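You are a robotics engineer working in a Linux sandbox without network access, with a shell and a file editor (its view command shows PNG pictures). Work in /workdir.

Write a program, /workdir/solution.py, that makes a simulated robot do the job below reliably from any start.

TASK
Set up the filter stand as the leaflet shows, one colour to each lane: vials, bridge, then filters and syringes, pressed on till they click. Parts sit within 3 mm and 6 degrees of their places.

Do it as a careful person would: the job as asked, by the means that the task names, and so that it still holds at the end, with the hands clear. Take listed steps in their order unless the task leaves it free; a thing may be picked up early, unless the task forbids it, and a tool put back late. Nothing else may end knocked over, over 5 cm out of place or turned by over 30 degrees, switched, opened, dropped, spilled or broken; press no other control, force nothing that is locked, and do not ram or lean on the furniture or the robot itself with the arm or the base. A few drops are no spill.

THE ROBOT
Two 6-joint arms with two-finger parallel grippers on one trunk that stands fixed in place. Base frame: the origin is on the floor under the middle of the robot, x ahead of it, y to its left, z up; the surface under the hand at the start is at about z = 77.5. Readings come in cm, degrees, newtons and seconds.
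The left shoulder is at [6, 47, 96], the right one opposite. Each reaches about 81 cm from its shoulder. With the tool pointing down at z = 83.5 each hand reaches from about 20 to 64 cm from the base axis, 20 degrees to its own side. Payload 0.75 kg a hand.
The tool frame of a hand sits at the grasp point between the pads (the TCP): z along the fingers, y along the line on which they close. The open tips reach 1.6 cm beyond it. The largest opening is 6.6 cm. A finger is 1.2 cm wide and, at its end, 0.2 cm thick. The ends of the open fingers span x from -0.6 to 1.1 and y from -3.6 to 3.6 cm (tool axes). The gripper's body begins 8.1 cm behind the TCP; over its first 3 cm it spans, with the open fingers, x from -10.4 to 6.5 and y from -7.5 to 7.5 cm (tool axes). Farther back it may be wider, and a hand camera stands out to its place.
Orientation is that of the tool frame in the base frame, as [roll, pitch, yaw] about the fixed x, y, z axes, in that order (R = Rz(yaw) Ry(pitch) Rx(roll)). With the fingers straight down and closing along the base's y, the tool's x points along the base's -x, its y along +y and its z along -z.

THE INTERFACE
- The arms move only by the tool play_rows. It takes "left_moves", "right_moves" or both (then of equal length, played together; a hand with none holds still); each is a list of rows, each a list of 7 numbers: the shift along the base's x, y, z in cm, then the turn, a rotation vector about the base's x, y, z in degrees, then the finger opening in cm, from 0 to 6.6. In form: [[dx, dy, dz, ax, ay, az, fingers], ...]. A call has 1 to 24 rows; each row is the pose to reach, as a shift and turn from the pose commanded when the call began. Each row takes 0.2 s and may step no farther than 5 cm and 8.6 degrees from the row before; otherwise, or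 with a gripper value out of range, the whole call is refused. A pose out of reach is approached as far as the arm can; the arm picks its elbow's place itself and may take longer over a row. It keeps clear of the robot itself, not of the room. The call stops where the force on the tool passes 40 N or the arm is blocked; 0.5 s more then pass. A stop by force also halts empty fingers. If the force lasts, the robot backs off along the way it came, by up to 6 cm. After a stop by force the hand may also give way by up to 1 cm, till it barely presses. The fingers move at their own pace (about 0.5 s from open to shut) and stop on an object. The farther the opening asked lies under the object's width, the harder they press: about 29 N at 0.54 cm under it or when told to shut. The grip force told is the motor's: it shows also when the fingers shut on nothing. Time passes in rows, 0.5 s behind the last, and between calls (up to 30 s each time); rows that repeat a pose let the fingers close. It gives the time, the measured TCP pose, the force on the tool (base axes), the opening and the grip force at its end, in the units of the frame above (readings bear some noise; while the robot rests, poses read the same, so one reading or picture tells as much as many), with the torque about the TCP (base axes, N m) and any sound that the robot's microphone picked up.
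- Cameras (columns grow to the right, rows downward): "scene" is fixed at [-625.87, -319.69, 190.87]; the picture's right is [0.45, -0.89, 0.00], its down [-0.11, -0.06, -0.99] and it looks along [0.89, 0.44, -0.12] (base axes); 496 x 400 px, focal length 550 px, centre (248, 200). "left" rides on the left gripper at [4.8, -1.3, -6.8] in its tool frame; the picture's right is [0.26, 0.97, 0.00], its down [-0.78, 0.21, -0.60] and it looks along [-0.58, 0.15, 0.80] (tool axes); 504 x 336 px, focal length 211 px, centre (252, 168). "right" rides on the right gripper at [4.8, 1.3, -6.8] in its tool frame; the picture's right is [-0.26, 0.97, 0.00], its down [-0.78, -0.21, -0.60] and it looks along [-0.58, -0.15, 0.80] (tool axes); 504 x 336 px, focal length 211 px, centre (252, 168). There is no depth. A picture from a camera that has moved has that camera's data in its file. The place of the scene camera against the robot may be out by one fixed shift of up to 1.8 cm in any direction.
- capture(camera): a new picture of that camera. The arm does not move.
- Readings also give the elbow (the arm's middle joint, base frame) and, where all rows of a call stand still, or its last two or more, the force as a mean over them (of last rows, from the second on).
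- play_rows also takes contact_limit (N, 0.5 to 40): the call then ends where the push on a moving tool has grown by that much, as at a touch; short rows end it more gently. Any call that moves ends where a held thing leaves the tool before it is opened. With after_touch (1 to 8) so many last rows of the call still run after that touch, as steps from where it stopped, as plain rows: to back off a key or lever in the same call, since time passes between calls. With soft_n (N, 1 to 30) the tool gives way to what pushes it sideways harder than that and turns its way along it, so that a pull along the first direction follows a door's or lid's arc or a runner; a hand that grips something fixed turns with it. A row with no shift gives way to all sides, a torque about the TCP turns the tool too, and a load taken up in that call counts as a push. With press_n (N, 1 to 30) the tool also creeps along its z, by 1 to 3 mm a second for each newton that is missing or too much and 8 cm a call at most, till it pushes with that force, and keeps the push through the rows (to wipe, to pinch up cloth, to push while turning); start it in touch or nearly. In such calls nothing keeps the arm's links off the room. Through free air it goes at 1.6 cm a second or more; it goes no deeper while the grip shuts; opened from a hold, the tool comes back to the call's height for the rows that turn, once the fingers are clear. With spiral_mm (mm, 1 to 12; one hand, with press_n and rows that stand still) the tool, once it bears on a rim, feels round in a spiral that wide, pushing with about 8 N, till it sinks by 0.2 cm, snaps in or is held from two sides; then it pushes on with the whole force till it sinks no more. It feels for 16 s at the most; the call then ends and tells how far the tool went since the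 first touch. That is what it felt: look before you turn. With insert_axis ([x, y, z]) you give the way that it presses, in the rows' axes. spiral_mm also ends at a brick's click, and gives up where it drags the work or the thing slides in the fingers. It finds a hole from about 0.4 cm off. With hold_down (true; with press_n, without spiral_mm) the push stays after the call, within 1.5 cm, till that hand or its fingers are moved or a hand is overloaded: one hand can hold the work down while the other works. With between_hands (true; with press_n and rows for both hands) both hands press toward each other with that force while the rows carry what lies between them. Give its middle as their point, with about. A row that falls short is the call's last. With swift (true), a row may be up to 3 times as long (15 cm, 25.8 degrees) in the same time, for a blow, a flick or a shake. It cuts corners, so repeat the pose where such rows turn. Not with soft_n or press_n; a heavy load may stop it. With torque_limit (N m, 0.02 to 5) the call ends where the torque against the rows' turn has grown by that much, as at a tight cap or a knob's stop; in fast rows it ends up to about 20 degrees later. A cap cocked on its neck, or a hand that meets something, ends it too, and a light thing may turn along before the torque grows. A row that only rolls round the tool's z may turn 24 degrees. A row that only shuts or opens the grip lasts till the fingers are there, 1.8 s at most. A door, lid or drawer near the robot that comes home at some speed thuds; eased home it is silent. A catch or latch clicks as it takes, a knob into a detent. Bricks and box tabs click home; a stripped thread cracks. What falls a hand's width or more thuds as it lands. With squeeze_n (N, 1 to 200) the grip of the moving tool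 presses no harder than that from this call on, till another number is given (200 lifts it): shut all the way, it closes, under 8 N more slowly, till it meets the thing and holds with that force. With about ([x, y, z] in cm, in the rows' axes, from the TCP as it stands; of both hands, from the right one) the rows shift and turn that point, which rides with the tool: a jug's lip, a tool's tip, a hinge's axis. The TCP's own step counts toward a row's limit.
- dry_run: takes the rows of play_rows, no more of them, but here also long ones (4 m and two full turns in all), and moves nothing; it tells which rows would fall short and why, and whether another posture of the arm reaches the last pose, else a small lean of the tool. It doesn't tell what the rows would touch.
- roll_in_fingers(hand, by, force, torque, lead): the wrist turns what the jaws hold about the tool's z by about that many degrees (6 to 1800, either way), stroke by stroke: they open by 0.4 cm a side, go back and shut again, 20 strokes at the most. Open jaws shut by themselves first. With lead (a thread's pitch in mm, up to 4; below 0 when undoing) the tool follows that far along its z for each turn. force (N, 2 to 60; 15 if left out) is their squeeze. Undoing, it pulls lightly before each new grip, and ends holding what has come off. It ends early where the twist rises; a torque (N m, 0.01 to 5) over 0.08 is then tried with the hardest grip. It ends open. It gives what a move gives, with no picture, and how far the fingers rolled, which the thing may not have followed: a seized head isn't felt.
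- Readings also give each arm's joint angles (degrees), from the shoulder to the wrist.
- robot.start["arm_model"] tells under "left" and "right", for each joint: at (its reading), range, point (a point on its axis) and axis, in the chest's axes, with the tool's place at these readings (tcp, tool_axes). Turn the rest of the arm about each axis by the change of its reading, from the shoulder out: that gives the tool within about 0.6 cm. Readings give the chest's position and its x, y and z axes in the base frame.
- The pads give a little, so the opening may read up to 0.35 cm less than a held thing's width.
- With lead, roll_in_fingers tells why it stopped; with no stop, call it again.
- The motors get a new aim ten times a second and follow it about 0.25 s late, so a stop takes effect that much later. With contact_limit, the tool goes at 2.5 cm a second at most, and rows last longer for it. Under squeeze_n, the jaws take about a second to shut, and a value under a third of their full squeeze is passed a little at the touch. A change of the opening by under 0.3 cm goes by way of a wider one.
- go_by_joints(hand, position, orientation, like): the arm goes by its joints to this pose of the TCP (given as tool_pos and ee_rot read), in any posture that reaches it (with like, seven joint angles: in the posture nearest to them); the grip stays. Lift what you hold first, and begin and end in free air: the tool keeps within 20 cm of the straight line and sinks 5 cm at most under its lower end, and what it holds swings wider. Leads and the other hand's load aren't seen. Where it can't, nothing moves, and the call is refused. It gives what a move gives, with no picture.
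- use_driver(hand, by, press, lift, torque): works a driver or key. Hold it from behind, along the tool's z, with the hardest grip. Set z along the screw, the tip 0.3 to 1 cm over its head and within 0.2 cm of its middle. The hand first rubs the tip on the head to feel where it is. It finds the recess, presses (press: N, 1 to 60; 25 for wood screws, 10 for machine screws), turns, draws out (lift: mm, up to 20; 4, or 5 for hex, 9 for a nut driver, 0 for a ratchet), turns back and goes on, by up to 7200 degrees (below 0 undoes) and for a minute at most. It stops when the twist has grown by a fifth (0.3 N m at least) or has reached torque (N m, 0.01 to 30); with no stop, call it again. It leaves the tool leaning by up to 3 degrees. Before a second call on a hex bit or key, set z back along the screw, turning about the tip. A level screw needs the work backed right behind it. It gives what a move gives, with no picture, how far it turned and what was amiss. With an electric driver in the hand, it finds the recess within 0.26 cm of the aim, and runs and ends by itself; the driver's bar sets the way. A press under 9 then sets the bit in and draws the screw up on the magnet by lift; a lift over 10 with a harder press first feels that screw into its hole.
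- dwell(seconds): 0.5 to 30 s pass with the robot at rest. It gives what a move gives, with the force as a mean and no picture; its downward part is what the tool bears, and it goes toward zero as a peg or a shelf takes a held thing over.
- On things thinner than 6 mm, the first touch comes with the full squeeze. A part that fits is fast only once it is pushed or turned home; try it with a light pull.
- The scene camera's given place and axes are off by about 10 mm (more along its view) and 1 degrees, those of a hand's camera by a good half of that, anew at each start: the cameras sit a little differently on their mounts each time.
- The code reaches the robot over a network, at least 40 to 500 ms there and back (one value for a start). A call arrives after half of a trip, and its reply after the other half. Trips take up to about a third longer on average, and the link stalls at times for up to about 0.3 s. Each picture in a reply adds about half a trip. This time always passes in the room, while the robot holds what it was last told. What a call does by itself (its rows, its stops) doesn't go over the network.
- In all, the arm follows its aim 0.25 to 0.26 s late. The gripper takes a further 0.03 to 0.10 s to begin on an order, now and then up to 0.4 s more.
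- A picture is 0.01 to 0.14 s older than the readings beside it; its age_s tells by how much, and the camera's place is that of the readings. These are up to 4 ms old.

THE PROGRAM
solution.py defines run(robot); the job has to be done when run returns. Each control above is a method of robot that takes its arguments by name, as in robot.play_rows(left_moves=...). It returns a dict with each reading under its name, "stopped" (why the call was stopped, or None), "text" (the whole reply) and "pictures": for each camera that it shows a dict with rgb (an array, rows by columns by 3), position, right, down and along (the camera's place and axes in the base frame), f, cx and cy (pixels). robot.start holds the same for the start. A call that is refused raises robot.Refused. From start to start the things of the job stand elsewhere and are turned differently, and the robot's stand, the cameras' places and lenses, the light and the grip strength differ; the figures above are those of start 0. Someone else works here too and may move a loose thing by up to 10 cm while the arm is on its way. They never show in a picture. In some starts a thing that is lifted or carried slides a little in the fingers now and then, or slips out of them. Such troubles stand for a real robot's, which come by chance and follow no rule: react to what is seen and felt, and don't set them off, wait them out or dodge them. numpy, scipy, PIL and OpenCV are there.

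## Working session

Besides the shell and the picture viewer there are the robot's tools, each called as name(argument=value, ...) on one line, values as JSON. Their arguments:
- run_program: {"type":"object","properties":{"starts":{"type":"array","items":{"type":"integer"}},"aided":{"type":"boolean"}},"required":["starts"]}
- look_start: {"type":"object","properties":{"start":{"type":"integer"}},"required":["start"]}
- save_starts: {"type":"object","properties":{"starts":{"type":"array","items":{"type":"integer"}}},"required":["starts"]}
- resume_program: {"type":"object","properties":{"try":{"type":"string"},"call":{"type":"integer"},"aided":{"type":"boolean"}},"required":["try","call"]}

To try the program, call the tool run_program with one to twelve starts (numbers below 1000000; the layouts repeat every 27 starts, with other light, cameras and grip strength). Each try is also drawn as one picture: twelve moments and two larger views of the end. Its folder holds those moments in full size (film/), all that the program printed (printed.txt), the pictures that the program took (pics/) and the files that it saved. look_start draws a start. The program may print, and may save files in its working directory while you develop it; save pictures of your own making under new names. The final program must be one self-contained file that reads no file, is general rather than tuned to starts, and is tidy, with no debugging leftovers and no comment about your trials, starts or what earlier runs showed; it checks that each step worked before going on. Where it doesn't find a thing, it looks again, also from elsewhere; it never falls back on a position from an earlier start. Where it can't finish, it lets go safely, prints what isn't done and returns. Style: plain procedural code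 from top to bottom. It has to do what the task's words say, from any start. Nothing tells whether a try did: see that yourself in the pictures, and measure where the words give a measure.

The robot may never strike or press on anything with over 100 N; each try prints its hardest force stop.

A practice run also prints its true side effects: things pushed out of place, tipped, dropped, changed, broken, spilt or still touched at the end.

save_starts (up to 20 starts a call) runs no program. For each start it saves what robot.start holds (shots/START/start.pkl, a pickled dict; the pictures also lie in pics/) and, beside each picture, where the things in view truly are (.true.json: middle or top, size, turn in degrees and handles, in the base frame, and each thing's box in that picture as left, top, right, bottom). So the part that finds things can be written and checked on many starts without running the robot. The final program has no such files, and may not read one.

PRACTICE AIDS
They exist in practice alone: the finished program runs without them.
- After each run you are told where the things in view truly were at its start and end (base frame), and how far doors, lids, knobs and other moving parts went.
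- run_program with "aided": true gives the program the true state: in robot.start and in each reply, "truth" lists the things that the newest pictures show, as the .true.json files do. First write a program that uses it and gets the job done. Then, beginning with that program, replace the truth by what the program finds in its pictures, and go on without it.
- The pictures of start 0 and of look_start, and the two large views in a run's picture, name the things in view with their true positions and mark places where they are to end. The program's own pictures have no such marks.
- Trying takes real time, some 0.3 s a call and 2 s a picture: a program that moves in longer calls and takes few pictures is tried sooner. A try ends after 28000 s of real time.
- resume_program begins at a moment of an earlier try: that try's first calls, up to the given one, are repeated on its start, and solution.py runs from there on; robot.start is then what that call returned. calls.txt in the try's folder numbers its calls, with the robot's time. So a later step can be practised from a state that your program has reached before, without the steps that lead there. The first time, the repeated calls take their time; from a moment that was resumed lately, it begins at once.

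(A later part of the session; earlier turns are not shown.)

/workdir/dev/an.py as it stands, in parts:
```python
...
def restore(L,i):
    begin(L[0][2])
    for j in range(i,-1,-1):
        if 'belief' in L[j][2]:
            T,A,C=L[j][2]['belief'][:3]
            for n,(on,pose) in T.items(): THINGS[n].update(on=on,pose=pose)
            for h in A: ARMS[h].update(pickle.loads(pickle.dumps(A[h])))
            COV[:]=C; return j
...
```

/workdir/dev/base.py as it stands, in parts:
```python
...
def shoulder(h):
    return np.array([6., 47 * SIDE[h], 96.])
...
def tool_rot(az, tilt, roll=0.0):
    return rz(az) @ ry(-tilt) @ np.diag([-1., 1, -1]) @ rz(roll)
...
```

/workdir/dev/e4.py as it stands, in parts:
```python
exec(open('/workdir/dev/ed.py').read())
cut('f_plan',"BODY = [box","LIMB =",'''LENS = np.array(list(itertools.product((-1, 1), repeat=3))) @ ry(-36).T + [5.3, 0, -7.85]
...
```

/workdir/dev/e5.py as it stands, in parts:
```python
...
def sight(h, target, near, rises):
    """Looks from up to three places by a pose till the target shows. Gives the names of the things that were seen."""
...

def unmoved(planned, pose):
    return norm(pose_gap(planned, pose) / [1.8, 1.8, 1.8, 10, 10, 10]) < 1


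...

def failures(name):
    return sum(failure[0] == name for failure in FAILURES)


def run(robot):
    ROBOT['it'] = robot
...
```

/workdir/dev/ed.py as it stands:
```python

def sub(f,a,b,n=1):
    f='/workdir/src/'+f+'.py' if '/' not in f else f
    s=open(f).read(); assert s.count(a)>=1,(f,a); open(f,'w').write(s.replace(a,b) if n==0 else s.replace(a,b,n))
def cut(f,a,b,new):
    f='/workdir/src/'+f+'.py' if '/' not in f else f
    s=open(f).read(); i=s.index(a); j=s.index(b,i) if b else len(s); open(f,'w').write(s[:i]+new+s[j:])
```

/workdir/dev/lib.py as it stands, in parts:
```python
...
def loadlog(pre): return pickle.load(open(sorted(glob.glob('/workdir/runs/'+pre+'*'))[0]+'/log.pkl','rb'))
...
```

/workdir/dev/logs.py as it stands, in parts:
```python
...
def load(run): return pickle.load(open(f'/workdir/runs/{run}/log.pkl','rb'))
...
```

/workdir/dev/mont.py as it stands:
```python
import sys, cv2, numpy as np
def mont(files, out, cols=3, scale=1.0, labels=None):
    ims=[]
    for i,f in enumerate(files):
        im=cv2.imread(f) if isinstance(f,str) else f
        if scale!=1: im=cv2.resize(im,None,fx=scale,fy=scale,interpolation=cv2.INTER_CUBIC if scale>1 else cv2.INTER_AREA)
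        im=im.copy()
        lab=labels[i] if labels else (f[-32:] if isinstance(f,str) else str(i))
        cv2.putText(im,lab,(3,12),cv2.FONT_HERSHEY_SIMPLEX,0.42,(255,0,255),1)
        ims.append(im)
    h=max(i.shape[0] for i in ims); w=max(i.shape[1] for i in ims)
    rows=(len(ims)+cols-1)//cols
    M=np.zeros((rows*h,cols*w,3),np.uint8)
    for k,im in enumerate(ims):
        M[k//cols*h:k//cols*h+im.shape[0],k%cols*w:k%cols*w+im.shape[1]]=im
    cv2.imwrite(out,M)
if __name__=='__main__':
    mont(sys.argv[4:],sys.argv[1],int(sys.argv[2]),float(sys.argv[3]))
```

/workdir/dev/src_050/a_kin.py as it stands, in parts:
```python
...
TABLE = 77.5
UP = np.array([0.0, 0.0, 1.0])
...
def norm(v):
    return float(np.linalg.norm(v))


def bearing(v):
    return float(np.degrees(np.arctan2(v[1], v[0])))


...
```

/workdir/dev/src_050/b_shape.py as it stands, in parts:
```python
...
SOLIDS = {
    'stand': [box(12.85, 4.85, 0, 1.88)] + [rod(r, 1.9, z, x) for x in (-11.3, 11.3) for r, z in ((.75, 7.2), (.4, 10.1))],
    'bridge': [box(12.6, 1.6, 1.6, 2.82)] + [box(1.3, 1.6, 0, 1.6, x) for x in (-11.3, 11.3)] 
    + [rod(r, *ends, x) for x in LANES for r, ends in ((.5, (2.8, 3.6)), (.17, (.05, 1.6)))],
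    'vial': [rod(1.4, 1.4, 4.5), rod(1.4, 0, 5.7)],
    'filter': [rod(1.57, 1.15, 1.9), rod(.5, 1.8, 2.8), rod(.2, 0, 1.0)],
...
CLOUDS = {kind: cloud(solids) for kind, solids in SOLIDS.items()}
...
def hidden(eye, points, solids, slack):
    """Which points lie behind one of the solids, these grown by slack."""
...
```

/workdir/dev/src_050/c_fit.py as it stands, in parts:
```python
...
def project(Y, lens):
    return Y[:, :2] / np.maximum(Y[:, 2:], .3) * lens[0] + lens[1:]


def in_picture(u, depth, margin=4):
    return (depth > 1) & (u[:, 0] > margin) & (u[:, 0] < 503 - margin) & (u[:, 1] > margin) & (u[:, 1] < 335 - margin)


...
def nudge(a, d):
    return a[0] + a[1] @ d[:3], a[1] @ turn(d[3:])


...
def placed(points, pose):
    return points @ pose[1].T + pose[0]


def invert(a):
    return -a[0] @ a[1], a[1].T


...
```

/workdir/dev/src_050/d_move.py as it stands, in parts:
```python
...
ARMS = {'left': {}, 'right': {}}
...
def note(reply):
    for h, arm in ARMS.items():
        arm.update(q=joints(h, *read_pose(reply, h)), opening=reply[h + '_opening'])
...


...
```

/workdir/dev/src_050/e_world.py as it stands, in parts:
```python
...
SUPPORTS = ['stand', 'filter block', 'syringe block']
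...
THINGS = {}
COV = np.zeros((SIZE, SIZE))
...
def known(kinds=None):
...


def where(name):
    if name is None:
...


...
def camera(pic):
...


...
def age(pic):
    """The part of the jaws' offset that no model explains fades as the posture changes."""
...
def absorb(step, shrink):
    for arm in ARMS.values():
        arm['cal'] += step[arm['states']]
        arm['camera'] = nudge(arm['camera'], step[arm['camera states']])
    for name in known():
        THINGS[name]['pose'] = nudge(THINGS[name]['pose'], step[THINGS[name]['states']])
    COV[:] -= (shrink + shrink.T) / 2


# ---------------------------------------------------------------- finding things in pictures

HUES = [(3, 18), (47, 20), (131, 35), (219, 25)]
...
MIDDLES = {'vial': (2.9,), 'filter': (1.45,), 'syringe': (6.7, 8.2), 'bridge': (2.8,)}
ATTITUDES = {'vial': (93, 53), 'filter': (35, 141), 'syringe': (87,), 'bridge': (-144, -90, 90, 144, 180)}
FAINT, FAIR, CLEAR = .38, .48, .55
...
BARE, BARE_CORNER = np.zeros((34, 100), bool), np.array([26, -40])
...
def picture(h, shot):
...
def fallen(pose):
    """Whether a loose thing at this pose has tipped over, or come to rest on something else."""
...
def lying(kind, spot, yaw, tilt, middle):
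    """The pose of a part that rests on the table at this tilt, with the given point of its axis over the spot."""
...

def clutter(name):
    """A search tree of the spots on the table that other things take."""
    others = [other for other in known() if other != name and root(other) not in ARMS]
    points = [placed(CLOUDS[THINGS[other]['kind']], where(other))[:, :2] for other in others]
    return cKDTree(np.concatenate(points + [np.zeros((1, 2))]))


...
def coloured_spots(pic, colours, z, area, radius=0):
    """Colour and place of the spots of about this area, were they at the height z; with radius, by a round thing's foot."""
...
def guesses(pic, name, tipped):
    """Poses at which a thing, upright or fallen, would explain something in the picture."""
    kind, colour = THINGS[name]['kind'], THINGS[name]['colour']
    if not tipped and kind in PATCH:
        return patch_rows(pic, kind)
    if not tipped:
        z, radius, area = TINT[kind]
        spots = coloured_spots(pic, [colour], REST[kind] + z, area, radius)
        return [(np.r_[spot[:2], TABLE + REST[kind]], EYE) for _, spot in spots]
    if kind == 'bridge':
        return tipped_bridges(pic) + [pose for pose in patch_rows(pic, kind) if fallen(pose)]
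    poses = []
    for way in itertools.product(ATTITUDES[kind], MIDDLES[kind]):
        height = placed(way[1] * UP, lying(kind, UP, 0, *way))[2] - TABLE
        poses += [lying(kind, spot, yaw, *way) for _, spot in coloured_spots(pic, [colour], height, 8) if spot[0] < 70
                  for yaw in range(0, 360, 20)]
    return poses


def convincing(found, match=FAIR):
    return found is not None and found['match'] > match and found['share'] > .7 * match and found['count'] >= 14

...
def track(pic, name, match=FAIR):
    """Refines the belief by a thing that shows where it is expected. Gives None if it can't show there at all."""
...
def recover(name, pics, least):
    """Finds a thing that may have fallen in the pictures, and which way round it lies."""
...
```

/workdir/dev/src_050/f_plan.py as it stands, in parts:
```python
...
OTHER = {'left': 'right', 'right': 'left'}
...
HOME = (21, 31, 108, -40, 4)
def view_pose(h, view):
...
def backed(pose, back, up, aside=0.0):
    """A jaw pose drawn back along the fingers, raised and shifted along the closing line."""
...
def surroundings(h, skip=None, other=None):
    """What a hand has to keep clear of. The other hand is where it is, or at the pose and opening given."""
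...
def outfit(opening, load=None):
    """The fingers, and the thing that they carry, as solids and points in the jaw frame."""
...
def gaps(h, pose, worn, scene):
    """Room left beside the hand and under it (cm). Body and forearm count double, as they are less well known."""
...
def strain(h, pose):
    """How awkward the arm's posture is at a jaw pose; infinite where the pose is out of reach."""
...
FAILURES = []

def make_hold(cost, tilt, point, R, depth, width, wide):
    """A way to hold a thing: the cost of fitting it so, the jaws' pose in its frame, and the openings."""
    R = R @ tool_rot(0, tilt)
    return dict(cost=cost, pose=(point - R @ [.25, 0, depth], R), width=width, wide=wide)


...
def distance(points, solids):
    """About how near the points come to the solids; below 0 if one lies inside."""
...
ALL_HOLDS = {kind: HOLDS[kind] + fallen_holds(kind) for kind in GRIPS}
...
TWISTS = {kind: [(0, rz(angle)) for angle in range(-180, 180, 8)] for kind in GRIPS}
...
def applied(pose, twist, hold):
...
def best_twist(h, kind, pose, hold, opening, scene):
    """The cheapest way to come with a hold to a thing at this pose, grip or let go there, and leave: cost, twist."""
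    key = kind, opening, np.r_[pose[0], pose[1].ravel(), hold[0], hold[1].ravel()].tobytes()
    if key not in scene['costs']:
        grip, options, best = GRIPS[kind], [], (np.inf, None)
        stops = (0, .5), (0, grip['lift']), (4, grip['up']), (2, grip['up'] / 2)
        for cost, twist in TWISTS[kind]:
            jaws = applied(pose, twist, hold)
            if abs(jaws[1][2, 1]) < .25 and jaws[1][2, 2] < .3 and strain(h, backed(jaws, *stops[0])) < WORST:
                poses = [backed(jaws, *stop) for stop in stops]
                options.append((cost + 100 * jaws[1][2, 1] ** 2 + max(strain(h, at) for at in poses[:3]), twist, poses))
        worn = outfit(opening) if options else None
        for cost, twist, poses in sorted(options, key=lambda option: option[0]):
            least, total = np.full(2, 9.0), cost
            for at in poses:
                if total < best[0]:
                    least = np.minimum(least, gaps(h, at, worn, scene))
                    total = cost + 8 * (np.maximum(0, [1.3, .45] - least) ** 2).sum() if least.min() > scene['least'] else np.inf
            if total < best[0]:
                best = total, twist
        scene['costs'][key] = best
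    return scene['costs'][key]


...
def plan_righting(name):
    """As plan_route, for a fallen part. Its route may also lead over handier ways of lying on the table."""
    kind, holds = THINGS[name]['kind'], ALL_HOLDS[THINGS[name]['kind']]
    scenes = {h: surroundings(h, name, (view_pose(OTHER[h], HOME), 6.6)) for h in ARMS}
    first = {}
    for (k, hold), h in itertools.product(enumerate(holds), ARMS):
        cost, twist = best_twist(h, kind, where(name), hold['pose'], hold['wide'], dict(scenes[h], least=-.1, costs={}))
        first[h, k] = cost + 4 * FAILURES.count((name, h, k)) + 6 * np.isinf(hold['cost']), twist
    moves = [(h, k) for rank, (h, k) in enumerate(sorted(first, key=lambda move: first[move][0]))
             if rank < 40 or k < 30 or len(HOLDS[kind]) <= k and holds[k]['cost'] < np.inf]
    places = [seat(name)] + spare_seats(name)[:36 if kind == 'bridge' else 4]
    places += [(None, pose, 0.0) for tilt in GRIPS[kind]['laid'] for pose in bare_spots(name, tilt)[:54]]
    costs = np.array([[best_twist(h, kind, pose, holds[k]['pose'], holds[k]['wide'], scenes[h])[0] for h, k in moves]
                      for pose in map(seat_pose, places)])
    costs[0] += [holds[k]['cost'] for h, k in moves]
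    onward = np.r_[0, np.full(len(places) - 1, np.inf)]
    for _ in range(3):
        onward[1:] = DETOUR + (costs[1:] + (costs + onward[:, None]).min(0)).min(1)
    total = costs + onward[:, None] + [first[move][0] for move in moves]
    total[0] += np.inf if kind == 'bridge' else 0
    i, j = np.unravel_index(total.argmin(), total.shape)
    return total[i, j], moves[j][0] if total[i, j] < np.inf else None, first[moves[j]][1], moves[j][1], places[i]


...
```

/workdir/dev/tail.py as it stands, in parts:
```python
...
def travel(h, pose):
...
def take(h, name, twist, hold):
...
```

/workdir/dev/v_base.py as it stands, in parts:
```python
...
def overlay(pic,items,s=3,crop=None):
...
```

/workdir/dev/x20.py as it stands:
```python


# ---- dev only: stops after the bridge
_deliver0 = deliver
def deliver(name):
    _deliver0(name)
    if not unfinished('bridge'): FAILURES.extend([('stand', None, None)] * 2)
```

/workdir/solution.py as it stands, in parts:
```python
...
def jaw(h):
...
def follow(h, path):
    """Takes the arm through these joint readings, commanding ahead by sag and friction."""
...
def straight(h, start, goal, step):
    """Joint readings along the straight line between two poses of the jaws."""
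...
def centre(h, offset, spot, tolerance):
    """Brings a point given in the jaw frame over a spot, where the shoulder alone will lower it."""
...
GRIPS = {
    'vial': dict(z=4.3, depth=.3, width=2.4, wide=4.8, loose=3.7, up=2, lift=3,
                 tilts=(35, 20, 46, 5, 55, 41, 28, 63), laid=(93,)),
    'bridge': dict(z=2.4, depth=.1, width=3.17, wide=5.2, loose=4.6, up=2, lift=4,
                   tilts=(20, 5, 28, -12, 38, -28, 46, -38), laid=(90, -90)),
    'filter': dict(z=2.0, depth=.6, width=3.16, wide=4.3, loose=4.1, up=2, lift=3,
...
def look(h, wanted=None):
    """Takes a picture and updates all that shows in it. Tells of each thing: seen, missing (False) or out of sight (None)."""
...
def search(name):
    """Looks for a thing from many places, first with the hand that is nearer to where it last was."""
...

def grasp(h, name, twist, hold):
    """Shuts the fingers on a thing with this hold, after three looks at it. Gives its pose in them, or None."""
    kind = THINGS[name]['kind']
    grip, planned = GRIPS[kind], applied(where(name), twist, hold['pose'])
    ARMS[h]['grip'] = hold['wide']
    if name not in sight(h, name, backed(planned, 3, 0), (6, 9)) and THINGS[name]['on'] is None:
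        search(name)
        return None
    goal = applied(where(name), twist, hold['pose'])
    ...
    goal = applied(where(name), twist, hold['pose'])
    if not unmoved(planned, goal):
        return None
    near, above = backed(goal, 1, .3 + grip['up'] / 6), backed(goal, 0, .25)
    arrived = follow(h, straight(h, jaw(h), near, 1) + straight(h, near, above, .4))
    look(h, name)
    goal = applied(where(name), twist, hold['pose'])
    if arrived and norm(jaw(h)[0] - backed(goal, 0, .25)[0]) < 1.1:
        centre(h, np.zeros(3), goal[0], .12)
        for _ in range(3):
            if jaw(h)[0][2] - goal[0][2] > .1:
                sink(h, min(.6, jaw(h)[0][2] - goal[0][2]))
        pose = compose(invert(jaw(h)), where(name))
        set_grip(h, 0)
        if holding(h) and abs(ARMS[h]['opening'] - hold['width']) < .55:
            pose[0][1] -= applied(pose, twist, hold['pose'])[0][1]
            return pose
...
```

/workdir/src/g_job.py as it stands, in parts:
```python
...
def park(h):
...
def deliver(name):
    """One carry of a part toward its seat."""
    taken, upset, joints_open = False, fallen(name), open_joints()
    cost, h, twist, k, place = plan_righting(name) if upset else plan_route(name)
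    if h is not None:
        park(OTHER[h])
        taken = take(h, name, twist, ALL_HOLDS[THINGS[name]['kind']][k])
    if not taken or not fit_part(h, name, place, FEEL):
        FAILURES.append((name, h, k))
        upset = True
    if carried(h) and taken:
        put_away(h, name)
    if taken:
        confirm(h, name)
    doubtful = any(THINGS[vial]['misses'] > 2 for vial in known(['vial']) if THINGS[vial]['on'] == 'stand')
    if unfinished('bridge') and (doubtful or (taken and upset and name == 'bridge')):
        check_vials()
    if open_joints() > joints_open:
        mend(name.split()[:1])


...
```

View /workdir/view/a.png

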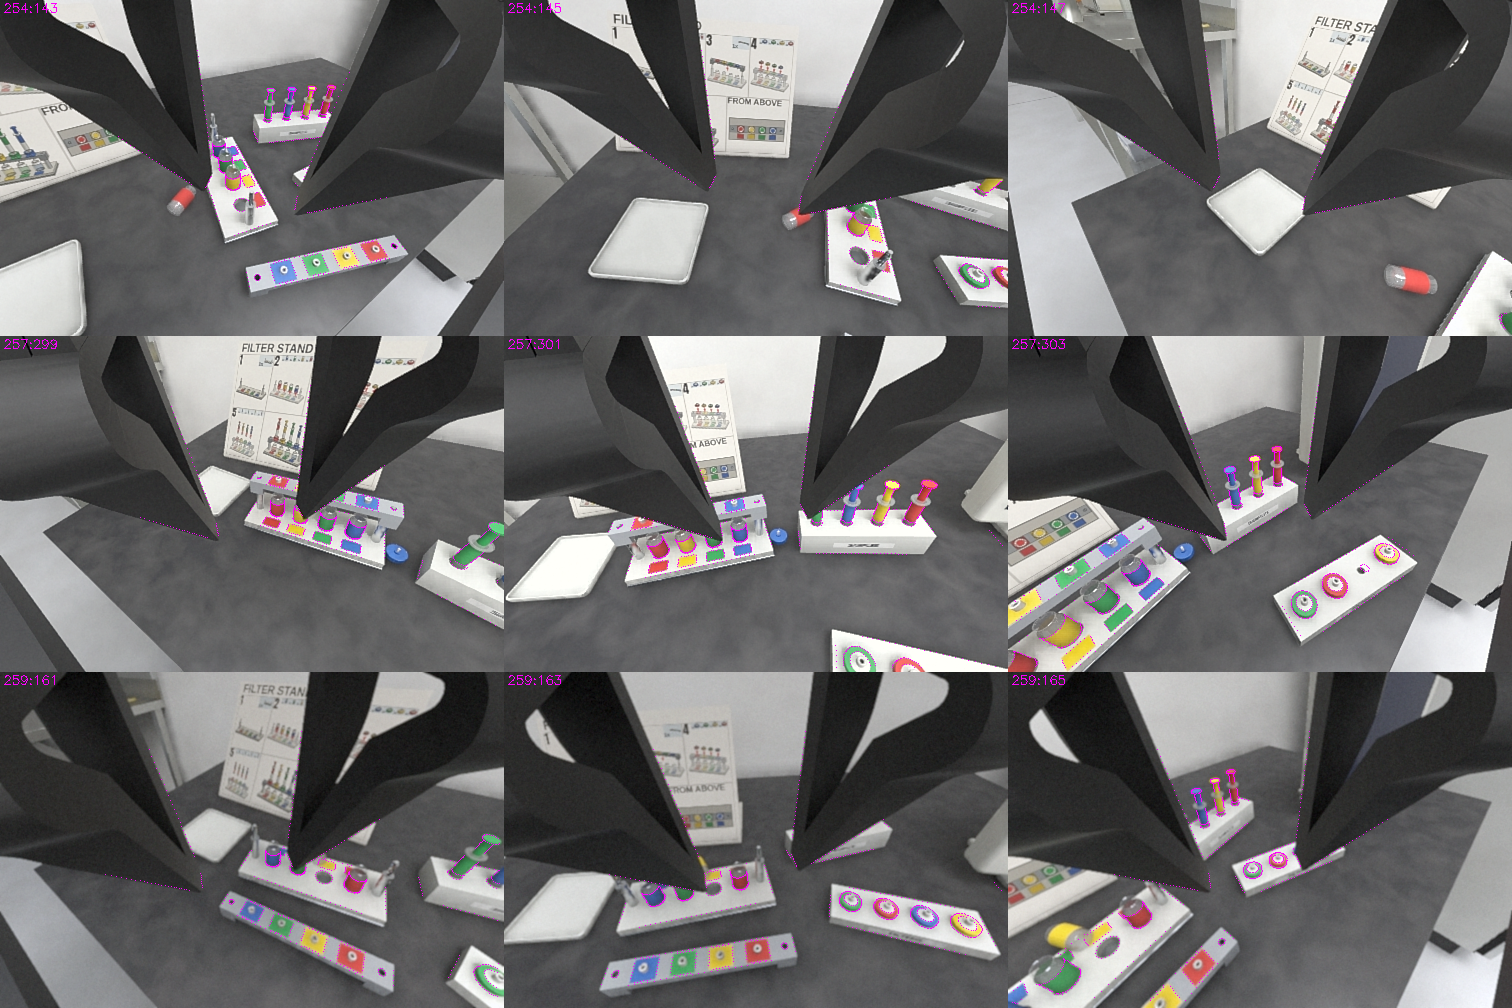

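```bash
cd /workdir && grep -n "" runs/041_start217/trace.txt | sed -n '/fit_part right yellow syringe/,+30p' | cut -c1-130 | head -40; cat dev/lib.py
```

```text
230:405  fit_part right yellow syringe
231:407   look right stand -> b rf yf gf bf ys! gs bs
232:409   look right yellow syringe -> gf bf rs ys! gs bs
233:411   look right stand -> b rf yf gf bf rs! ys! gs bs
234:413   look right yellow syringe -> gf bf rs ys! gs bs
235:415   look right stand -> b rf yf gf bf rs! ys! gs bs
236:417   look right yellow syringe -> gf bf rs ys! gs bs
237:419   look right stand -> b yf gf bf rs! ys! gs bs
238:421   look right yellow syringe -> gf bf rs ys! gs bs
239:423   look right stand -> b rf yf gf bf rs ys! gs bs
240:425   look right yellow syringe -> gf bf rs ys! gs bs
241:427   look right stand -> b rf yf gf bf rs! ys gs bs
242:429   look right yellow syringe -> gf bf rs ys! gs bs
243:430   snap_in right yellow syringe 0.67
244:430    lower right yellow syringe 1.27 -> False
245:438   snap_in -> False
246:439  fit_part -> False
247:439  put_away right yellow syringe
248:439   fit_part right yellow syringe
249:441    look right syringe block -> ys sb
250:443    look right yellow syringe -> ys sb
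251:444    set_down right yellow syringe 3.0
252:444     lower right yellow syringe 0.35 -> False
253:461    set_down -> False
254:463    look right syringe block -> ys! sb
255:465    look right yellow syringe -> ys! sb
256:467    look right syringe block -> ys! sb!
257:469    look right syringe block -> ys sb!
258:471    look right syringe block -> ys fb sb!
259:472    search syringe block
260:473     look right syringe block -> ys! fb
286:521   fit_part right yellow syringe
287:523    look right syringe block -> ys sb!
288:525    look right syringe block -> ys fb sb!
289:527    look right syringe block -> ys fb sb!
290:528    search syringe block
291:530     look right syringe block -> ys! fb
292:532     look right syringe block -> s b gv bv yf gf bf ys! gs bs fb
293:534     look right syringe block -> ys fb
294:536     look right syringe block -> s b yv gv bv gf bf ys! bs sb!
import sys,glob,pickle,time,os
import numpy as np
sys.path.insert(0,'/workdir/dev')
from mont import mont
for f in sorted(glob.glob('/workdir/src/*.py')): exec(compile(open(f).read(),f,'exec'))
np.set_printoptions(precision=2, suppress=True, linewidth=220)
TN={'filter stand':'stand','port bridge':'bridge','collecting vial':'vial','disc filter':'filter','sample syringe':'syringe','filter block':'filter block','syringe block':'syringe block'}
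def loadlog(pre): return pickle.load(open(sorted(glob.glob('/workdir/runs/'+pre+'*'))[0]+'/log.pkl','rb'))
def alltruth(L):
    T={}
    for n,kw,r in L:
        for x in r.get('truth',[]): T[x['name'],round(x['centre'][0]/1.5),round(x['centre'][1]/1.5)]=x
    return list(T.values())
def overlay(pic,s=2,names=None):
    im=cv2.resize(cv2.cvtColor((255*(pic['img'].clip(0,255)/255.)**.8).astype(np.uint8),cv2.COLOR_RGB2BGR),None,fx=s,fy=s,interpolation=cv2.INTER_CUBIC)
    items=[(finger_outline(pic.get('op',ARMS[pic['hand']]['opening'])),invert(ARMS[pic['hand']]['camera']))]
    for name in names or known():
        rel=relation(pic,name)[0]; items.append((viewer(pic,name)(rel),rel))
    for E,rel in items:
        for p in project(E[0]@rel[1].T+rel[0],pic['lens']):
            if np.abs(p).max()<2000: cv2.circle(im,(int((p[0]+.5)*s),int((p[1]+.5)*s)),1 if s>1 else 0,(255,0,255),-1)
    return cv2.rotate(im,cv2.ROTATE_180)
```

```bash
cd /workdir && cat > dev/g1.py <<'E'
exec(open('/workdir/dev/an.py').read())
def setup(tag,i=None):
    L=loadlog(tag); i=i or len(L)-1
    j=min(k for k in range(len(L)) if 'belief' in L[k][2]); restore(L,i)
    BARE[:]=L[j][2]['belief'][3]; return L
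def refound(tag,name,a,b):
    L=setup(tag,b); pics=[]; THINGS[name].update(on=None,pose=None)
    for i in range(a,b+1):
        if L[i][0]=='capture':
            h=L[i][1]['camera']; note(L[i-1][2]); pic=picture(h,L[i][2]['pictures'][h]); pics.append(pic)
            for n in known():
                if n!='monitor' and norm(where(n)[0]-camera(pic)[0])<55: age(pic); track(pic,n)
    return L,pics
def d(p): return '%s axis %s'%(p[0].round(1),p[1][:,2].round(2))
if __name__=='__main__' and sys.argv[0].endswith('g1.py'):
  for tag,name,a,b in [('053_start254','red vial',135,149),('053_start257','blue filter',277,305),('053_start259','yellow vial',139,167)]:
    L,pics=refound(tag,name,a,b); print(tag,recover(name,pics,45),d(where(name)))
    kind=THINGS[name]['kind']; holds=ALL_HOLDS[kind]
    scenes={h: surroundings(h, name, (view_pose(OTHER[h], HOME), 6.6)) for h in ARMS}
    out=[]
    for (k,hold),h in itertools.product(enumerate(holds),ARMS):
        best=(-9,); reach=0
        for c,tw in TWISTS[kind]:
            j=applied(where(name),tw,hold['pose'])
            if abs(j[1][2,1])<.25 and j[1][2,2]<.3:
                st=max(strain(h,backed(j,*s)) for s in ((0,.5),(0,3),(4,2)))
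                if st<np.inf:
                    g=np.min([gaps(h,backed(j,*s),outfit(hold['wide']),scenes[h]) for s in ((0,.5),(0,3),(4,2),(2,1))],0)
                    best=max(best,(min(g),tuple(g.round(2)),round(st,1),round(np.degrees(np.arccos(-j[1][2,2]))),hold['width'],hold['cost'],h,k))
        if best[0]>-9: out.append(best)
    for o in sorted(out)[::-1][:6]: print('   ',o[1:])
    print('   ',len(out),plan_righting(name)[:2])
E
python3 dev/g1.py 2>&1 | sed 's/np.float64//g'
```

```text
053_start254 True [58.2 -0.6 77.7] axis [-0.55  0.83 -0.04]
    (((0.9), (-0.32)), 0.9, 37, 2.6, (inf), 'left', 67)
    (((-0.34), (-0.3)), 1.9, 47, 2.6, (inf), 'left', 66)
    (((-0.38), (-0.38)), 2.6, 47, 2.5, (2.0), 'left', 12)
    (((-0.14), (-0.38)), 3.2, 57, 2.6, (inf), 'left', 58)
    (((1.86), (-0.4)), 1.9, 27, 2.5, (2.5), 'left', 14)
    (((0.97), (-0.41)), 0.5, 37, 2.5, (2.0), 'left', 13)
    69 ((inf), None)
053_start257 True [ 58.2 -14.5  80. ] axis [-0.23 -0.08 -0.97]
    (((-0.42), (-0.29)), 1.1, 52, 3.16, (33.75), 'right', 35)
    (((-0.28), (-0.52)), 1.8, 62, 3.16, (31.25), 'right', 33)
    (((-0.52), (-0.38)), 0.2, 15, 3.16, (43.75), 'right', 39)
    (((-0.53), (-0.25)), 0.6, 43, 3.16, (19.0), 'right', 24)
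    (((-0.54), (-0.42)), 0.6, 42, 3.16, (36.25), 'right', 36)
    (((-0.57), (-0.38)), 1.3, 52, 3.16, (16.5), 'right', 22)
    19 ((inf), None)
053_start259 True [62.1  1.3 80.5] axis [-0.85 -0.52  0.05]
    (((-0.31), (1.0)), 2.8, 42, 2.6, (inf), 'right', 57)
    (((-0.33), (0.36)), 2.3, 34, 2.5, (17.0), 'right', 25)
    (((-0.63), (0.69)), 0.4, 42, 2.5, (14.5), 'right', 23)
    (((-0.72), (0.86)), 1.7, 42, 2.5, (2.0), 'right', 12)
    (((-0.72), (0.85)), 4.4, 42, 2.6, (inf), 'right', 66)
    (((-0.87), (0.53)), 1.9, 41, 2.4, 0.8, 'right', 2)
    61 ((inf), None)
```

```bash
cd /workdir && cat > dev/g2.py <<'E'
exec(open('/workdir/dev/an.py').read())
for tag,a,b in [('037_start137',140,149),('041_start223',0,0),('044_start252',143,150),('044_start260',140,147),('050_start278',172,179)]:
    L=loadlog(tag)
    if not a: b=[i for i,(n,k,r) in enumerate(L) if 'left the tool' in str(r.get('stopped'))][0]+1; a=b-5
    print(tag)
    for i in range(a,b+1):
        n,kw,r=L[i]
        if n=='capture': continue
        h='left' if 'left_moves' in kw or kw.get('hand')=='left' else 'right'
        t=[x for x in r.get('truth',[]) if x['name']=='port bridge']
        print('  ',i,r['time_s'],len(kw.get(h+'_moves',[])),r[h+'_tool_pos'],'op',r[h+'_opening'],'F',r[h+'_finger_force'],[(x['centre'],x['tilt']) for x in t],str(r.get('stopped'))[:30],r.get('heard'))
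E
python3 dev/g2.py; grep -h "put bridge\|slip" runs/050*/trace.txt | head
```

```text
037_start137
   141 224.8 4 [34.26, 11.29, 85.28] op 5.22 F 0.0 [([34.5, 16.3, 79.3], 0)] None None
   143 227.5 10 [34.25, 13.18, 79.93] op 5.22 F 0.1 [([34.5, 16.3, 79.3], 0)] None None
   144 228.5 2 [34.21, 13.25, 79.79] op 5.22 F 0.1 [([34.5, 16.3, 79.3], 0)] None None
   145 229.9 4 [34.18, 13.25, 79.77] op 3.15 F 23.6 [([34.6, 16.3, 79.3], 0)] None None
   146 231.6 6 [34.12, 13.19, 83.29] op 3.15 F 24.1 [([34.5, 16.3, 82.8], 0)] None None
   147 238.2 24 [40.45, 6.87, 90.03] op 0.0 F 19.4 [([38.0, 4.0, 79.1], 90)] stopped in row 24 (left hand): None
   148 239.1 0 [40.45, 6.91, 90.09] op 0.0 F 19.2 [([38.0, 4.0, 79.1], 90)] None None
   149 244.5 24 [53.64, 4.31, 92.71] op 0.0 F 19.0 [([38.0, 4.0, 79.1], 90)] None None
041_start223
   158 261.7 10 [40.65, 6.06, 80.34] op 5.18 F 0.1 [([40.1, 8.4, 79.3], 0)] None None
   159 263.0 3 [40.65, 6.1, 80.2] op 5.18 F 0.0 [([40.1, 8.4, 79.3], 0)] None None
   160 264.0 2 [40.55, 6.22, 79.74] op 5.18 F 0.2 [([40.1, 8.4, 79.3], 0)] None None
   161 265.4 4 [40.56, 6.22, 79.72] op 3.14 F 33.1 [([40.0, 8.4, 79.3], 0)] None None
   162 268.1 6 [40.61, 6.15, 83.78] op 0.0 F 26.0 [([40.1, 8.6, 79.3], 0)] stopped in row 6 (left hand):  None
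   163 269.8 4 [40.62, 6.14, 83.79] op 4.0 F 0.0 [([40.1, 8.6, 79.3], 0)] None None
044_start252
   144 242.7 4 [31.64, 19.53, 85.92] op 5.21 F 0.0 [([31.9, 20.1, 79.3], 0)] None None
   146 245.6 10 [32.19, 20.93, 80.45] op 5.21 F 0.0 [([31.9, 20.1, 79.3], 0)] None None
   147 246.9 3 [32.12, 21.0, 80.2] op 5.21 F 0.1 [([31.9, 20.1, 79.3], 0)] None None
   148 248.3 4 [32.11, 20.99, 80.18] op 3.17 F 33.0 [([32.0, 20.1, 79.3], 0)] None None
   149 250.2 6 [32.18, 20.79, 83.95] op 0.0 F 25.3 [([34.8, 19.2, 79.1], 90)] None None
   150 251.8 4 [32.14, 20.8, 84.02] op 4.0 F 0.2 [([34.8, 19.2, 79.1], 90)] None None
044_start260
   141 233.1 10 [35.92, 23.17, 80.53] op 5.22 F 0.0 [([35.7, 23.3, 79.3], 0)] None None
   142 234.2 2 [35.9, 23.1, 80.42] op 5.22 F 0.0 [([35.7, 23.3, 79.3], 0)] None None
   143 235.6 4 [35.88, 23.14, 80.4] op 3.18 F 21.2 [([35.7, 23.3, 79.3], 0)] None None
   144 237.5 6 [35.85, 23.18, 84.1] op 0.0 F 12.8 [([35.2, 23.5, 79.3], 0)] None None
   145 239.1 4 [35.87, 23.13, 84.18] op 4.0 F 0.2 [([35.2, 23.5, 79.3], 0)] None None
   146 240.1 2 [35.9, 23.22, 83.95] op 4.0 F 0.0 [([35.2, 23.5, 79.3], 0)] None None
   147 244.6 19 [22.9, 43.48, 103.96] op 4.0 F 0.1 [([35.2, 23.5, 79.3], 0)] None None
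050_start278
   173 280.7 2 [28.24, -12.06, 79.85] op 5.23 F 0.1 [] None None
   174 282.2 4 [28.24, -12.11, 79.88] op 3.17 F 32.8 [] None None
   175 284.1 6 [28.21, -12.18, 83.49] op 3.17 F 32.7 [] None None
   176 290.0 24 [41.69, -7.56, 93.33] op 0.0 F 24.8 [] stopped in row 24 (right hand) None
   177 291.1 0 [41.58, -7.54, 93.24] op 0.0 F 24.7 [] None None
   178 296.1 21 [53.41, -13.78, 92.93] op 0.0 F 25.0 [] None None
```

```bash
cd /workdir && cat > dev/g3.py <<'E'
exec(open('/workdir/dev/g1.py').read())
CASES=[('053_start243','red syringe',521,568,[51.9,9.9,82.8]),('053_start245','yellow syringe',477,526,None),('053_start249','red filter',234,282,[60,25,88.6]),('053_start252','yellow syringe',517,563,[48.3,-.8,83.4])]
if __name__=='__main__' and sys.argv[0].endswith('g3.py'):
  ims=[];lab=[]
  for tag,name,a,b,c in CASES:
    L,pics=refound(tag,name,a,b)
    T=[(x['centre'],x['tilt'],x['yaw']) for n,k,r in L[a-6:b] for x in r.get('truth',[]) if TN.get(x['name'])==THINGS[name]['kind'] and x['tilt']>5]
    print(tag,T[-1:] ,len(T)); c=np.array(T[-1][0] if T else [60,-19,80])
    def sc(p):
        e,A=camera(p); Y=(c+np.outer([-2,0,2],[1,1,0])-e)@A; u=project(Y,p['lens'])
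        return (in_picture(u,Y[:,2])&~hidden(ARMS[p['hand']]['camera'][0],placed(Y,ARMS[p['hand']]['camera']),p['fingers'],0)).sum()-norm(c-e)/50
    for p in sorted(pics,key=sc)[::-1][:3]: ims.append(overlay(p,1)); lab.append(tag)
  mont(ims,'/workdir/view/a.png',3,1,lab)
E
python3 dev/g3.py
```

```text
053_start243 [([51.9, 9.9, 82.8], 30, -17.0)] 49
053_start245 [([72.9, 6.1, 78.8], 85, 82.0)] 42
053_start249 [([59.9, 24.9, 88.6], 35, -74.0)] 54
053_start252 [([48.3, -0.8, 83.4], 87, -164.0)] 52
```

View /workdir/view/a.png

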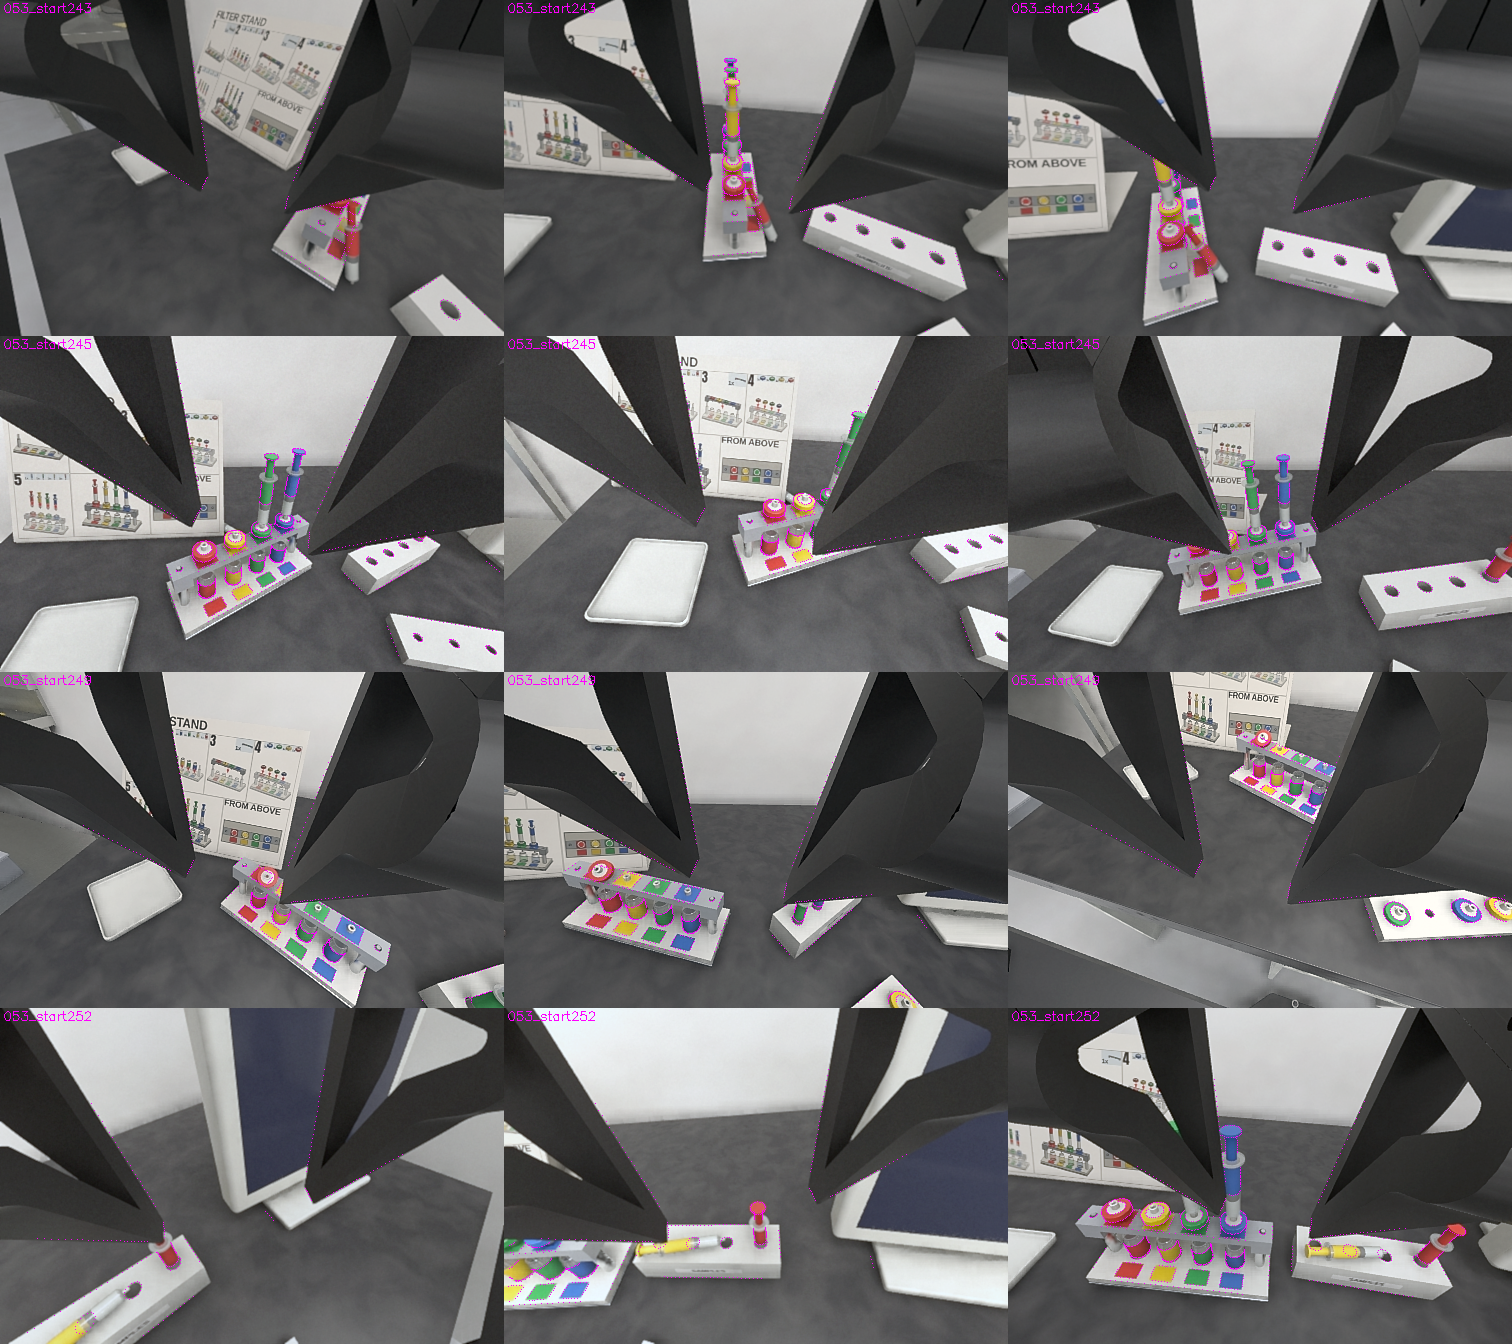

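```bash
cd /workdir && cat > dev/g4.py <<'E'
import pickle,glob,os,collections
n=0; C=collections.Counter()
for d in sorted(glob.glob('/workdir/runs/0*')):
    if not os.path.exists(d+'/log.pkl') or not os.path.exists(d+'/trace.txt'): continue
    tr=open(d+'/trace.txt').read()
    if 'DROP' in tr or 'resumed' in tr: continue
    try: L=pickle.load(open(d+'/log.pkl','rb'))
    except Exception as e: continue
    n+=1; last={}
    for i,(f,kw,r) in enumerate(L):
        if f!='play_rows': continue
        h='left' if 'left_moves' in kw else 'right'; g=kw[h+'_moves'][-1][6]; op=r[h+'_opening']; names=list(r.get('state',{}))
        if g==0 and last.get(h,(1,0))[0]==0 and last[h][1]>.4 and op<.4: print(os.path.basename(d),i,names,'op',last[h][1],'->',op,r.get('heard'))
        if g==0 and last.get(h,(1,0))[0]>0 and op>.4: C[round(op*2)/2]+=1
        last[h]=(g,op)
print(n,'runs',C)
E
python3 dev/g4.py
```

```text
027_start118 1464 ['yellow syringe'] op 1.54 -> 0.0 thud
027_start118 2254 ['red syringe'] op 1.41 -> 0.0 thud, thud
027_start134 867 ['green syringe'] op 1.57 -> 0.0 thud
037_start137 147 ['bridge'] op 3.15 -> 0.0 None
041_start217 625 ['yellow syringe'] op 1.55 -> 0.0 thud
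041_start223 162 ['bridge'] op 3.14 -> 0.0 None
044_start252 149 ['bridge'] op 3.17 -> 0.0 None
044_start260 144 ['bridge'] op 3.18 -> 0.0 None
050_start278 176 ['bridge'] op 3.17 -> 0.0 None
67 runs Counter({3.0: 326, 2.5: 274, 1.5: 233, 2.0: 1})
```

```bash
cd /workdir && python3 - <<'E'
exec(open('dev/ed.py').read())
sub('e_world','''    poses = []
    for way in itertools.product(ATTITUDES[kind], MIDDLES[kind]):
        height = placed(way[1] * UP, lying(kind, UP, 0, *way))[2] - TABLE
        poses += [lying(kind, spot, yaw, *way) for _, spot in coloured_spots(pic, [colour], height, 8) if spot[0] < 70
                  for yaw in range(0, 360, 20)]
    return poses
''','''    poses = []
    for tilt, middle, shelf in itertools.product(ATTITUDES[kind], MIDDLES[kind], [None] + known(SUPPORTS)):
        level = SOLIDS[shelf][0][3][:, 2].max() if shelf else 0
        height = level + placed(middle * UP, lying(kind, UP, 0, tilt, middle))[2] - TABLE
        for _, spot in coloured_spots(pic, [colour], height, 8):
            under = placed(np.r_[spot[:2], TABLE], invert(where(shelf)))
            if spot[0] < 70 and (shelf is None or distance(under[None], SOLIDS[shelf]) < .5):
                poses += [backed(lying(kind, spot, yaw, tilt, middle), 0, level) for yaw in range(0, 360, 20)]
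    return poses
''')
sub('e_world',"'syringe': (87,), 'bridge': (-144","'syringe': (87, 30), 'bridge': (-144")
sub('e_world','''def clutter(name):''','''def keep_on_table(name):
    """Where a fallen thing is believed to reach into the table, moves the belief out of it by the likeliest way."""
    thing = THINGS[name]
    cov, points = COV[thing['states'], thing['states']], CLOUDS[thing['kind']]
    for _ in range(4):
        p, R = thing['pose']
        lowest = points[(points @ R[2]).argmin()]
        J, depth = np.r_[R[2], np.radians(np.cross(lowest, R[2]))], TABLE - .05 - p[2] - lowest @ R[2]
        thing['pose'] = nudge((p, R), cov @ J * max(0, depth) / (J @ cov @ J + .003))


def clutter(name):''')
sub('e_world','''        THINGS[name]['pose'] = nudge(THINGS[name]['pose'], step[THINGS[name]['states']])
    COV[:] -= (shrink + shrink.T) / 2
''','''        THINGS[name]['pose'] = nudge(THINGS[name]['pose'], step[THINGS[name]['states']])
    COV[:] -= (shrink + shrink.T) / 2
    for name in known(MIDDLES):
        if THINGS[name]['on'] is None and fallen(name):
            keep_on_table(name)
''')
sub('f_plan',"    first = {}\n    for (k, hold), h in itertools.product(enumerate(holds), ARMS):\n        cost, twist = best_twist(h, kind, where(name), hold['pose'], hold['wide'], dict(scenes[h], least=-.1, costs={}))",
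"    first, least = {}, np.array([-.1 - .12 * failures(name), -.1])\n    for (k, hold), h in itertools.product(enumerate(holds), ARMS):\n        cost, twist = best_twist(h, kind, where(name), hold['pose'], hold['wide'], dict(scenes[h], least=least, costs={}))")
sub('f_plan',"if least.min() > scene['least'] else np.inf","if (least > scene['least']).all() else np.inf")
sub('g_job','''def failures(name):
    return sum(failure[0] == name for failure in FAILURES)


''','')
sub('f_plan','''def make_hold(''','''def failures(name):
    return sum(failure[0] == name for failure in FAILURES)


def make_hold(''')
sub('g_job','''def unmoved(''','''def inspect(name):
    """Looks at a thing from close by, with one hand and then with the other."""
    for h in ARMS:
        spot = where(name)[0]
        park(OTHER[h])
        sight(h, name, (spot, tool_rot(bearing(spot - shoulder(h)), 20)), (7, 11, 15))


def unmoved(''')
sub('g_job','''        taken = take(h, name, twist, ALL_HOLDS[THINGS[name]['kind']][k])
''','''        taken = take(h, name, twist, ALL_HOLDS[THINGS[name]['kind']][k])
    elif failures(name) < 2:
        inspect(name)
''')
E
cat > dev/g5.py <<'E'
exec(open('/workdir/dev/g3.py').read())
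ALL=[('053_start254','red vial',135,149),('053_start257','blue filter',277,305),('053_start259','yellow vial',139,167)]+[c[:4] for c in CASES]
for tag,name,a,b in ALL:
    L,pics=refound(tag,name,a,b); t=time.time(); ok=recover(name,pics,45)
    T=[(x['centre'],x['tilt']) for n,k,r in L[a-6:b] for x in r.get('truth',[]) if TN.get(x['name'])==THINGS[name]['kind'] and x['tilt']>5]
    mid={'vial':2.85,'filter':1.4,'syringe':6.05}[THINGS[name]['kind']]
    print(tag,name,len(pics),T[-1:],ok and (placed(mid*UP,where(name)).round(1),round(np.degrees(np.arccos(where(name)[1][2,2])))),'%.0fs'%(time.time()-t),flush=True)
    if ok:
      for f in (0,4):
        FAILURES[:]=[(name,None,None)]*f; t=time.time(); r=plan_righting(name); print('     ',f,r[:2],r[4][0],'%.0fs'%(time.time()-t),flush=True)
        if r[1]: break
E
python3 dev/g5.py 2>&1 | sed 's/np.float64//g'
```

```text
053_start254 red vial 7 [([54.8, 3.3, 78.8], 93)] (array([55. ,  3.1, 78.9]), 90) 3s
      0 ((20.05283350342265), 'left') None 13s
053_start257 blue filter 14 [([56.7, -15.0, 78.9], 180)] (array([ 57.3, -14.7,  79.1]), 165) 10s
      0 ((inf), None) bridge 47s
      4 ((50.33671189184829), 'right') None 46s
053_start259 yellow vial 14 [([59.5, -0.1, 80.6], 94)] (array([59.7, -0.2, 80.6]), 87) 7s
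      0 ((inf), None) stand 14s
      4 ((49.50824551762673), 'right') None 14s
053_start243 red syringe 23 [([51.9, 9.9, 82.8], 30)] (array([51.6, 10.1, 82.9]), 30) 14s
      0 ((6.612371658600739), 'right') red filter 20s
053_start245 yellow syringe 24 [([72.9, 6.1, 78.8], 85)] False 14s
053_start249 red filter 24 [([59.9, 24.9, 88.6], 35)] (array([59. , 26.6, 78.9]), 151) 4s
      0 ((inf), None) bridge 40s
      4 ((inf), None) bridge 41s
053_start252 yellow syringe 22 [([48.3, -0.8, 83.4], 87)] (array([48.8, -2.1, 82.7]), 90) 24s
      0 ((18.07460411891646), 'left') None 22s
```

```bash
cd /workdir && python3 - <<'E'
exec(open('dev/ed.py').read())
cut('e_world',"    for tilt, middle, shelf in itertools.product","    return poses",'''    for tilt, middle, shelf in itertools.product(ATTITUDES[kind], MIDDLES[kind], [None] + known(SUPPORTS + ['bridge'])):
        level = placed(SOLIDS[shelf][0][3], where(shelf))[:, 2].max() - TABLE if shelf else 0
        height = level + placed(middle * UP, lying(kind, UP, 0, tilt, middle))[2] - TABLE
        for _, spot in coloured_spots(pic, [colour], height, 8):
            under = placed(np.array([[*spot[:2], TABLE + level]]), invert(where(shelf)))
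            if spot[0] < 70 and (shelf is None or distance(under, SOLIDS[shelf]) < .5):
                poses += [backed(lying(kind, spot, yaw, tilt, middle), 0, level) for yaw in range(0, 360, 20)]
''')
E
sed -i 's/^for tag,name,a,b in ALL:/for tag,name,a,b in [ALL[int(k)] for k in sys.argv[1:]] or ALL:/' dev/g5.py; python3 dev/g5.py 5 2>&1 | sed 's/np.float64//g'; python3 dev/an.py 053_start252 85-100 | cut -c1-220
```

```text
053_start249 red filter 24 [([59.9, 24.9, 88.6], 35)] (array([60.5, 24.6, 88.5]), 36) 5s
      0 ((4.399573610909536), 'left') bridge 48s
85 l 24 dq [0. 0. 0. 0. 0. 0.] F [-12. -1. -0.] op 4.80 
86 l 18 dq [-2.54 7.58 -10.87 2.69 14.71 74.79] F [-14. -2. 1.] op 4.80 
87 capture
88 l 4 dq [-0.23 4.78 -1.17 -0.09 -3. -0.82] F [-11. -1. 4.] op 4.80 
89 capture
90 l 10 dq [1.18 1.51 6.42 0.79 -8.84 -1.08] F [14. 5. 22.] op 4.84 
91 capture
92 l 4 dq [-0.01 -0.03 0.08 0.16 -0.01 0.11] F [2. 2. 27.] op 4.84 
93 l 4 dq [-0. 0.21 -0.1 0.1 0.29 0.09] F [-6. 2. 34.] op 4.80 
94 l 4 dq [-0.08 0.05 -0.01 0.25 0.19 0.11] F [5. 0. 6.] op 4.81 
95 l 4 dq [-0.02 -0.04 -0.01 0.07 0.23 -0.02] F [8. -0. 4.] op 2.24 
96 l 5 dq [0.04 -3.91 -0.91 -0.36 3.68 0.83] F [-3. 1. -7.] op 2.24 | est [-12.06 10.47 4.04] tilt 91.9 true [-10.01 11.8 1.95] t92 
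97 l 0 dq [0.01 0.03 -0.11 0.01 -0.15 0.04] F [1. 1. 1.] op 2.24 | est [-11.96 10.47 4. ] tilt 91.7 true [-9.91 11.8 1.95] t92 
98 l 24 dq [43.13 12.36 -52.28 -57.32 24.84 93.94] F [-18. 16. -5.] op 2.24 | est [3.42 -5.59 16.13] tilt 11.7 true [3.29 -4.8 15.65] t11 
99 l 9 dq [2.47 15.19 -4.67 -3.65 2.23 5.2 ] F [-19. 18. -0.] op 2.24 | est [2.68 -6.2 6. ] tilt 1.3 true [2.59 -5.9 5.85] t3 
100 capture
```

```bash
cd /workdir && python3 - <<'E'
exec(open('dev/ed.py').read())
cut('g_job','def grasp(h, name, twist, hold):','        centre(h, np.zeros(3), goal[0], .12)','''def grip_pose(name, twist, hold):
    """Where the jaws go to take a thing, raised if need be so that the fingers stay off the table."""
    pose = applied(where(name), twist, hold['pose'])
    lowest = placed(outfit(hold['wide'])[1], pose)[:, 2].min()
    return backed(pose, 0, max(0, TABLE + .05 - lowest))


def grasp(h, name, twist, hold):
    """Shuts the fingers on a thing with this hold, after three looks at it. Gives its pose in them, or None."""
    kind = THINGS[name]['kind']
    grip, planned = GRIPS[kind], grip_pose(name, twist, hold)
    ARMS[h]['grip'] = hold['wide']
    if name not in sight(h, name, backed(planned, 3, 0), (6, 9)) and THINGS[name]['on'] is None:
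        search(name)
        return None
    goal = grip_pose(name, twist, hold)
    if not unmoved(planned, goal) or not travel(h, backed(goal, 4, grip['up'])) or look(h, name)[name] is False:
        return None
    goal = grip_pose(name, twist, hold)
    if not unmoved(planned, goal):
        return None
    near, above = backed(goal, 1, .3 + grip['up'] / 6), backed(goal, 0, .25)
    arrived = follow(h, straight(h, jaw(h), near, 1) + straight(h, near, above, .4))
    look(h, name)
    goal = grip_pose(name, twist, hold)
    if arrived and norm(jaw(h)[0] - backed(goal, 0, .25)[0]) < 1.1:
''')
E
(cat src/*.py; echo "DROP_KINDS = ('bridge',)"; cat dev/x19.py dev/x20.py dev/tail.py) > solution.py; python3 -c "compile(open('solution.py').read(),'s','exec')"
```

```text
(no output)
```

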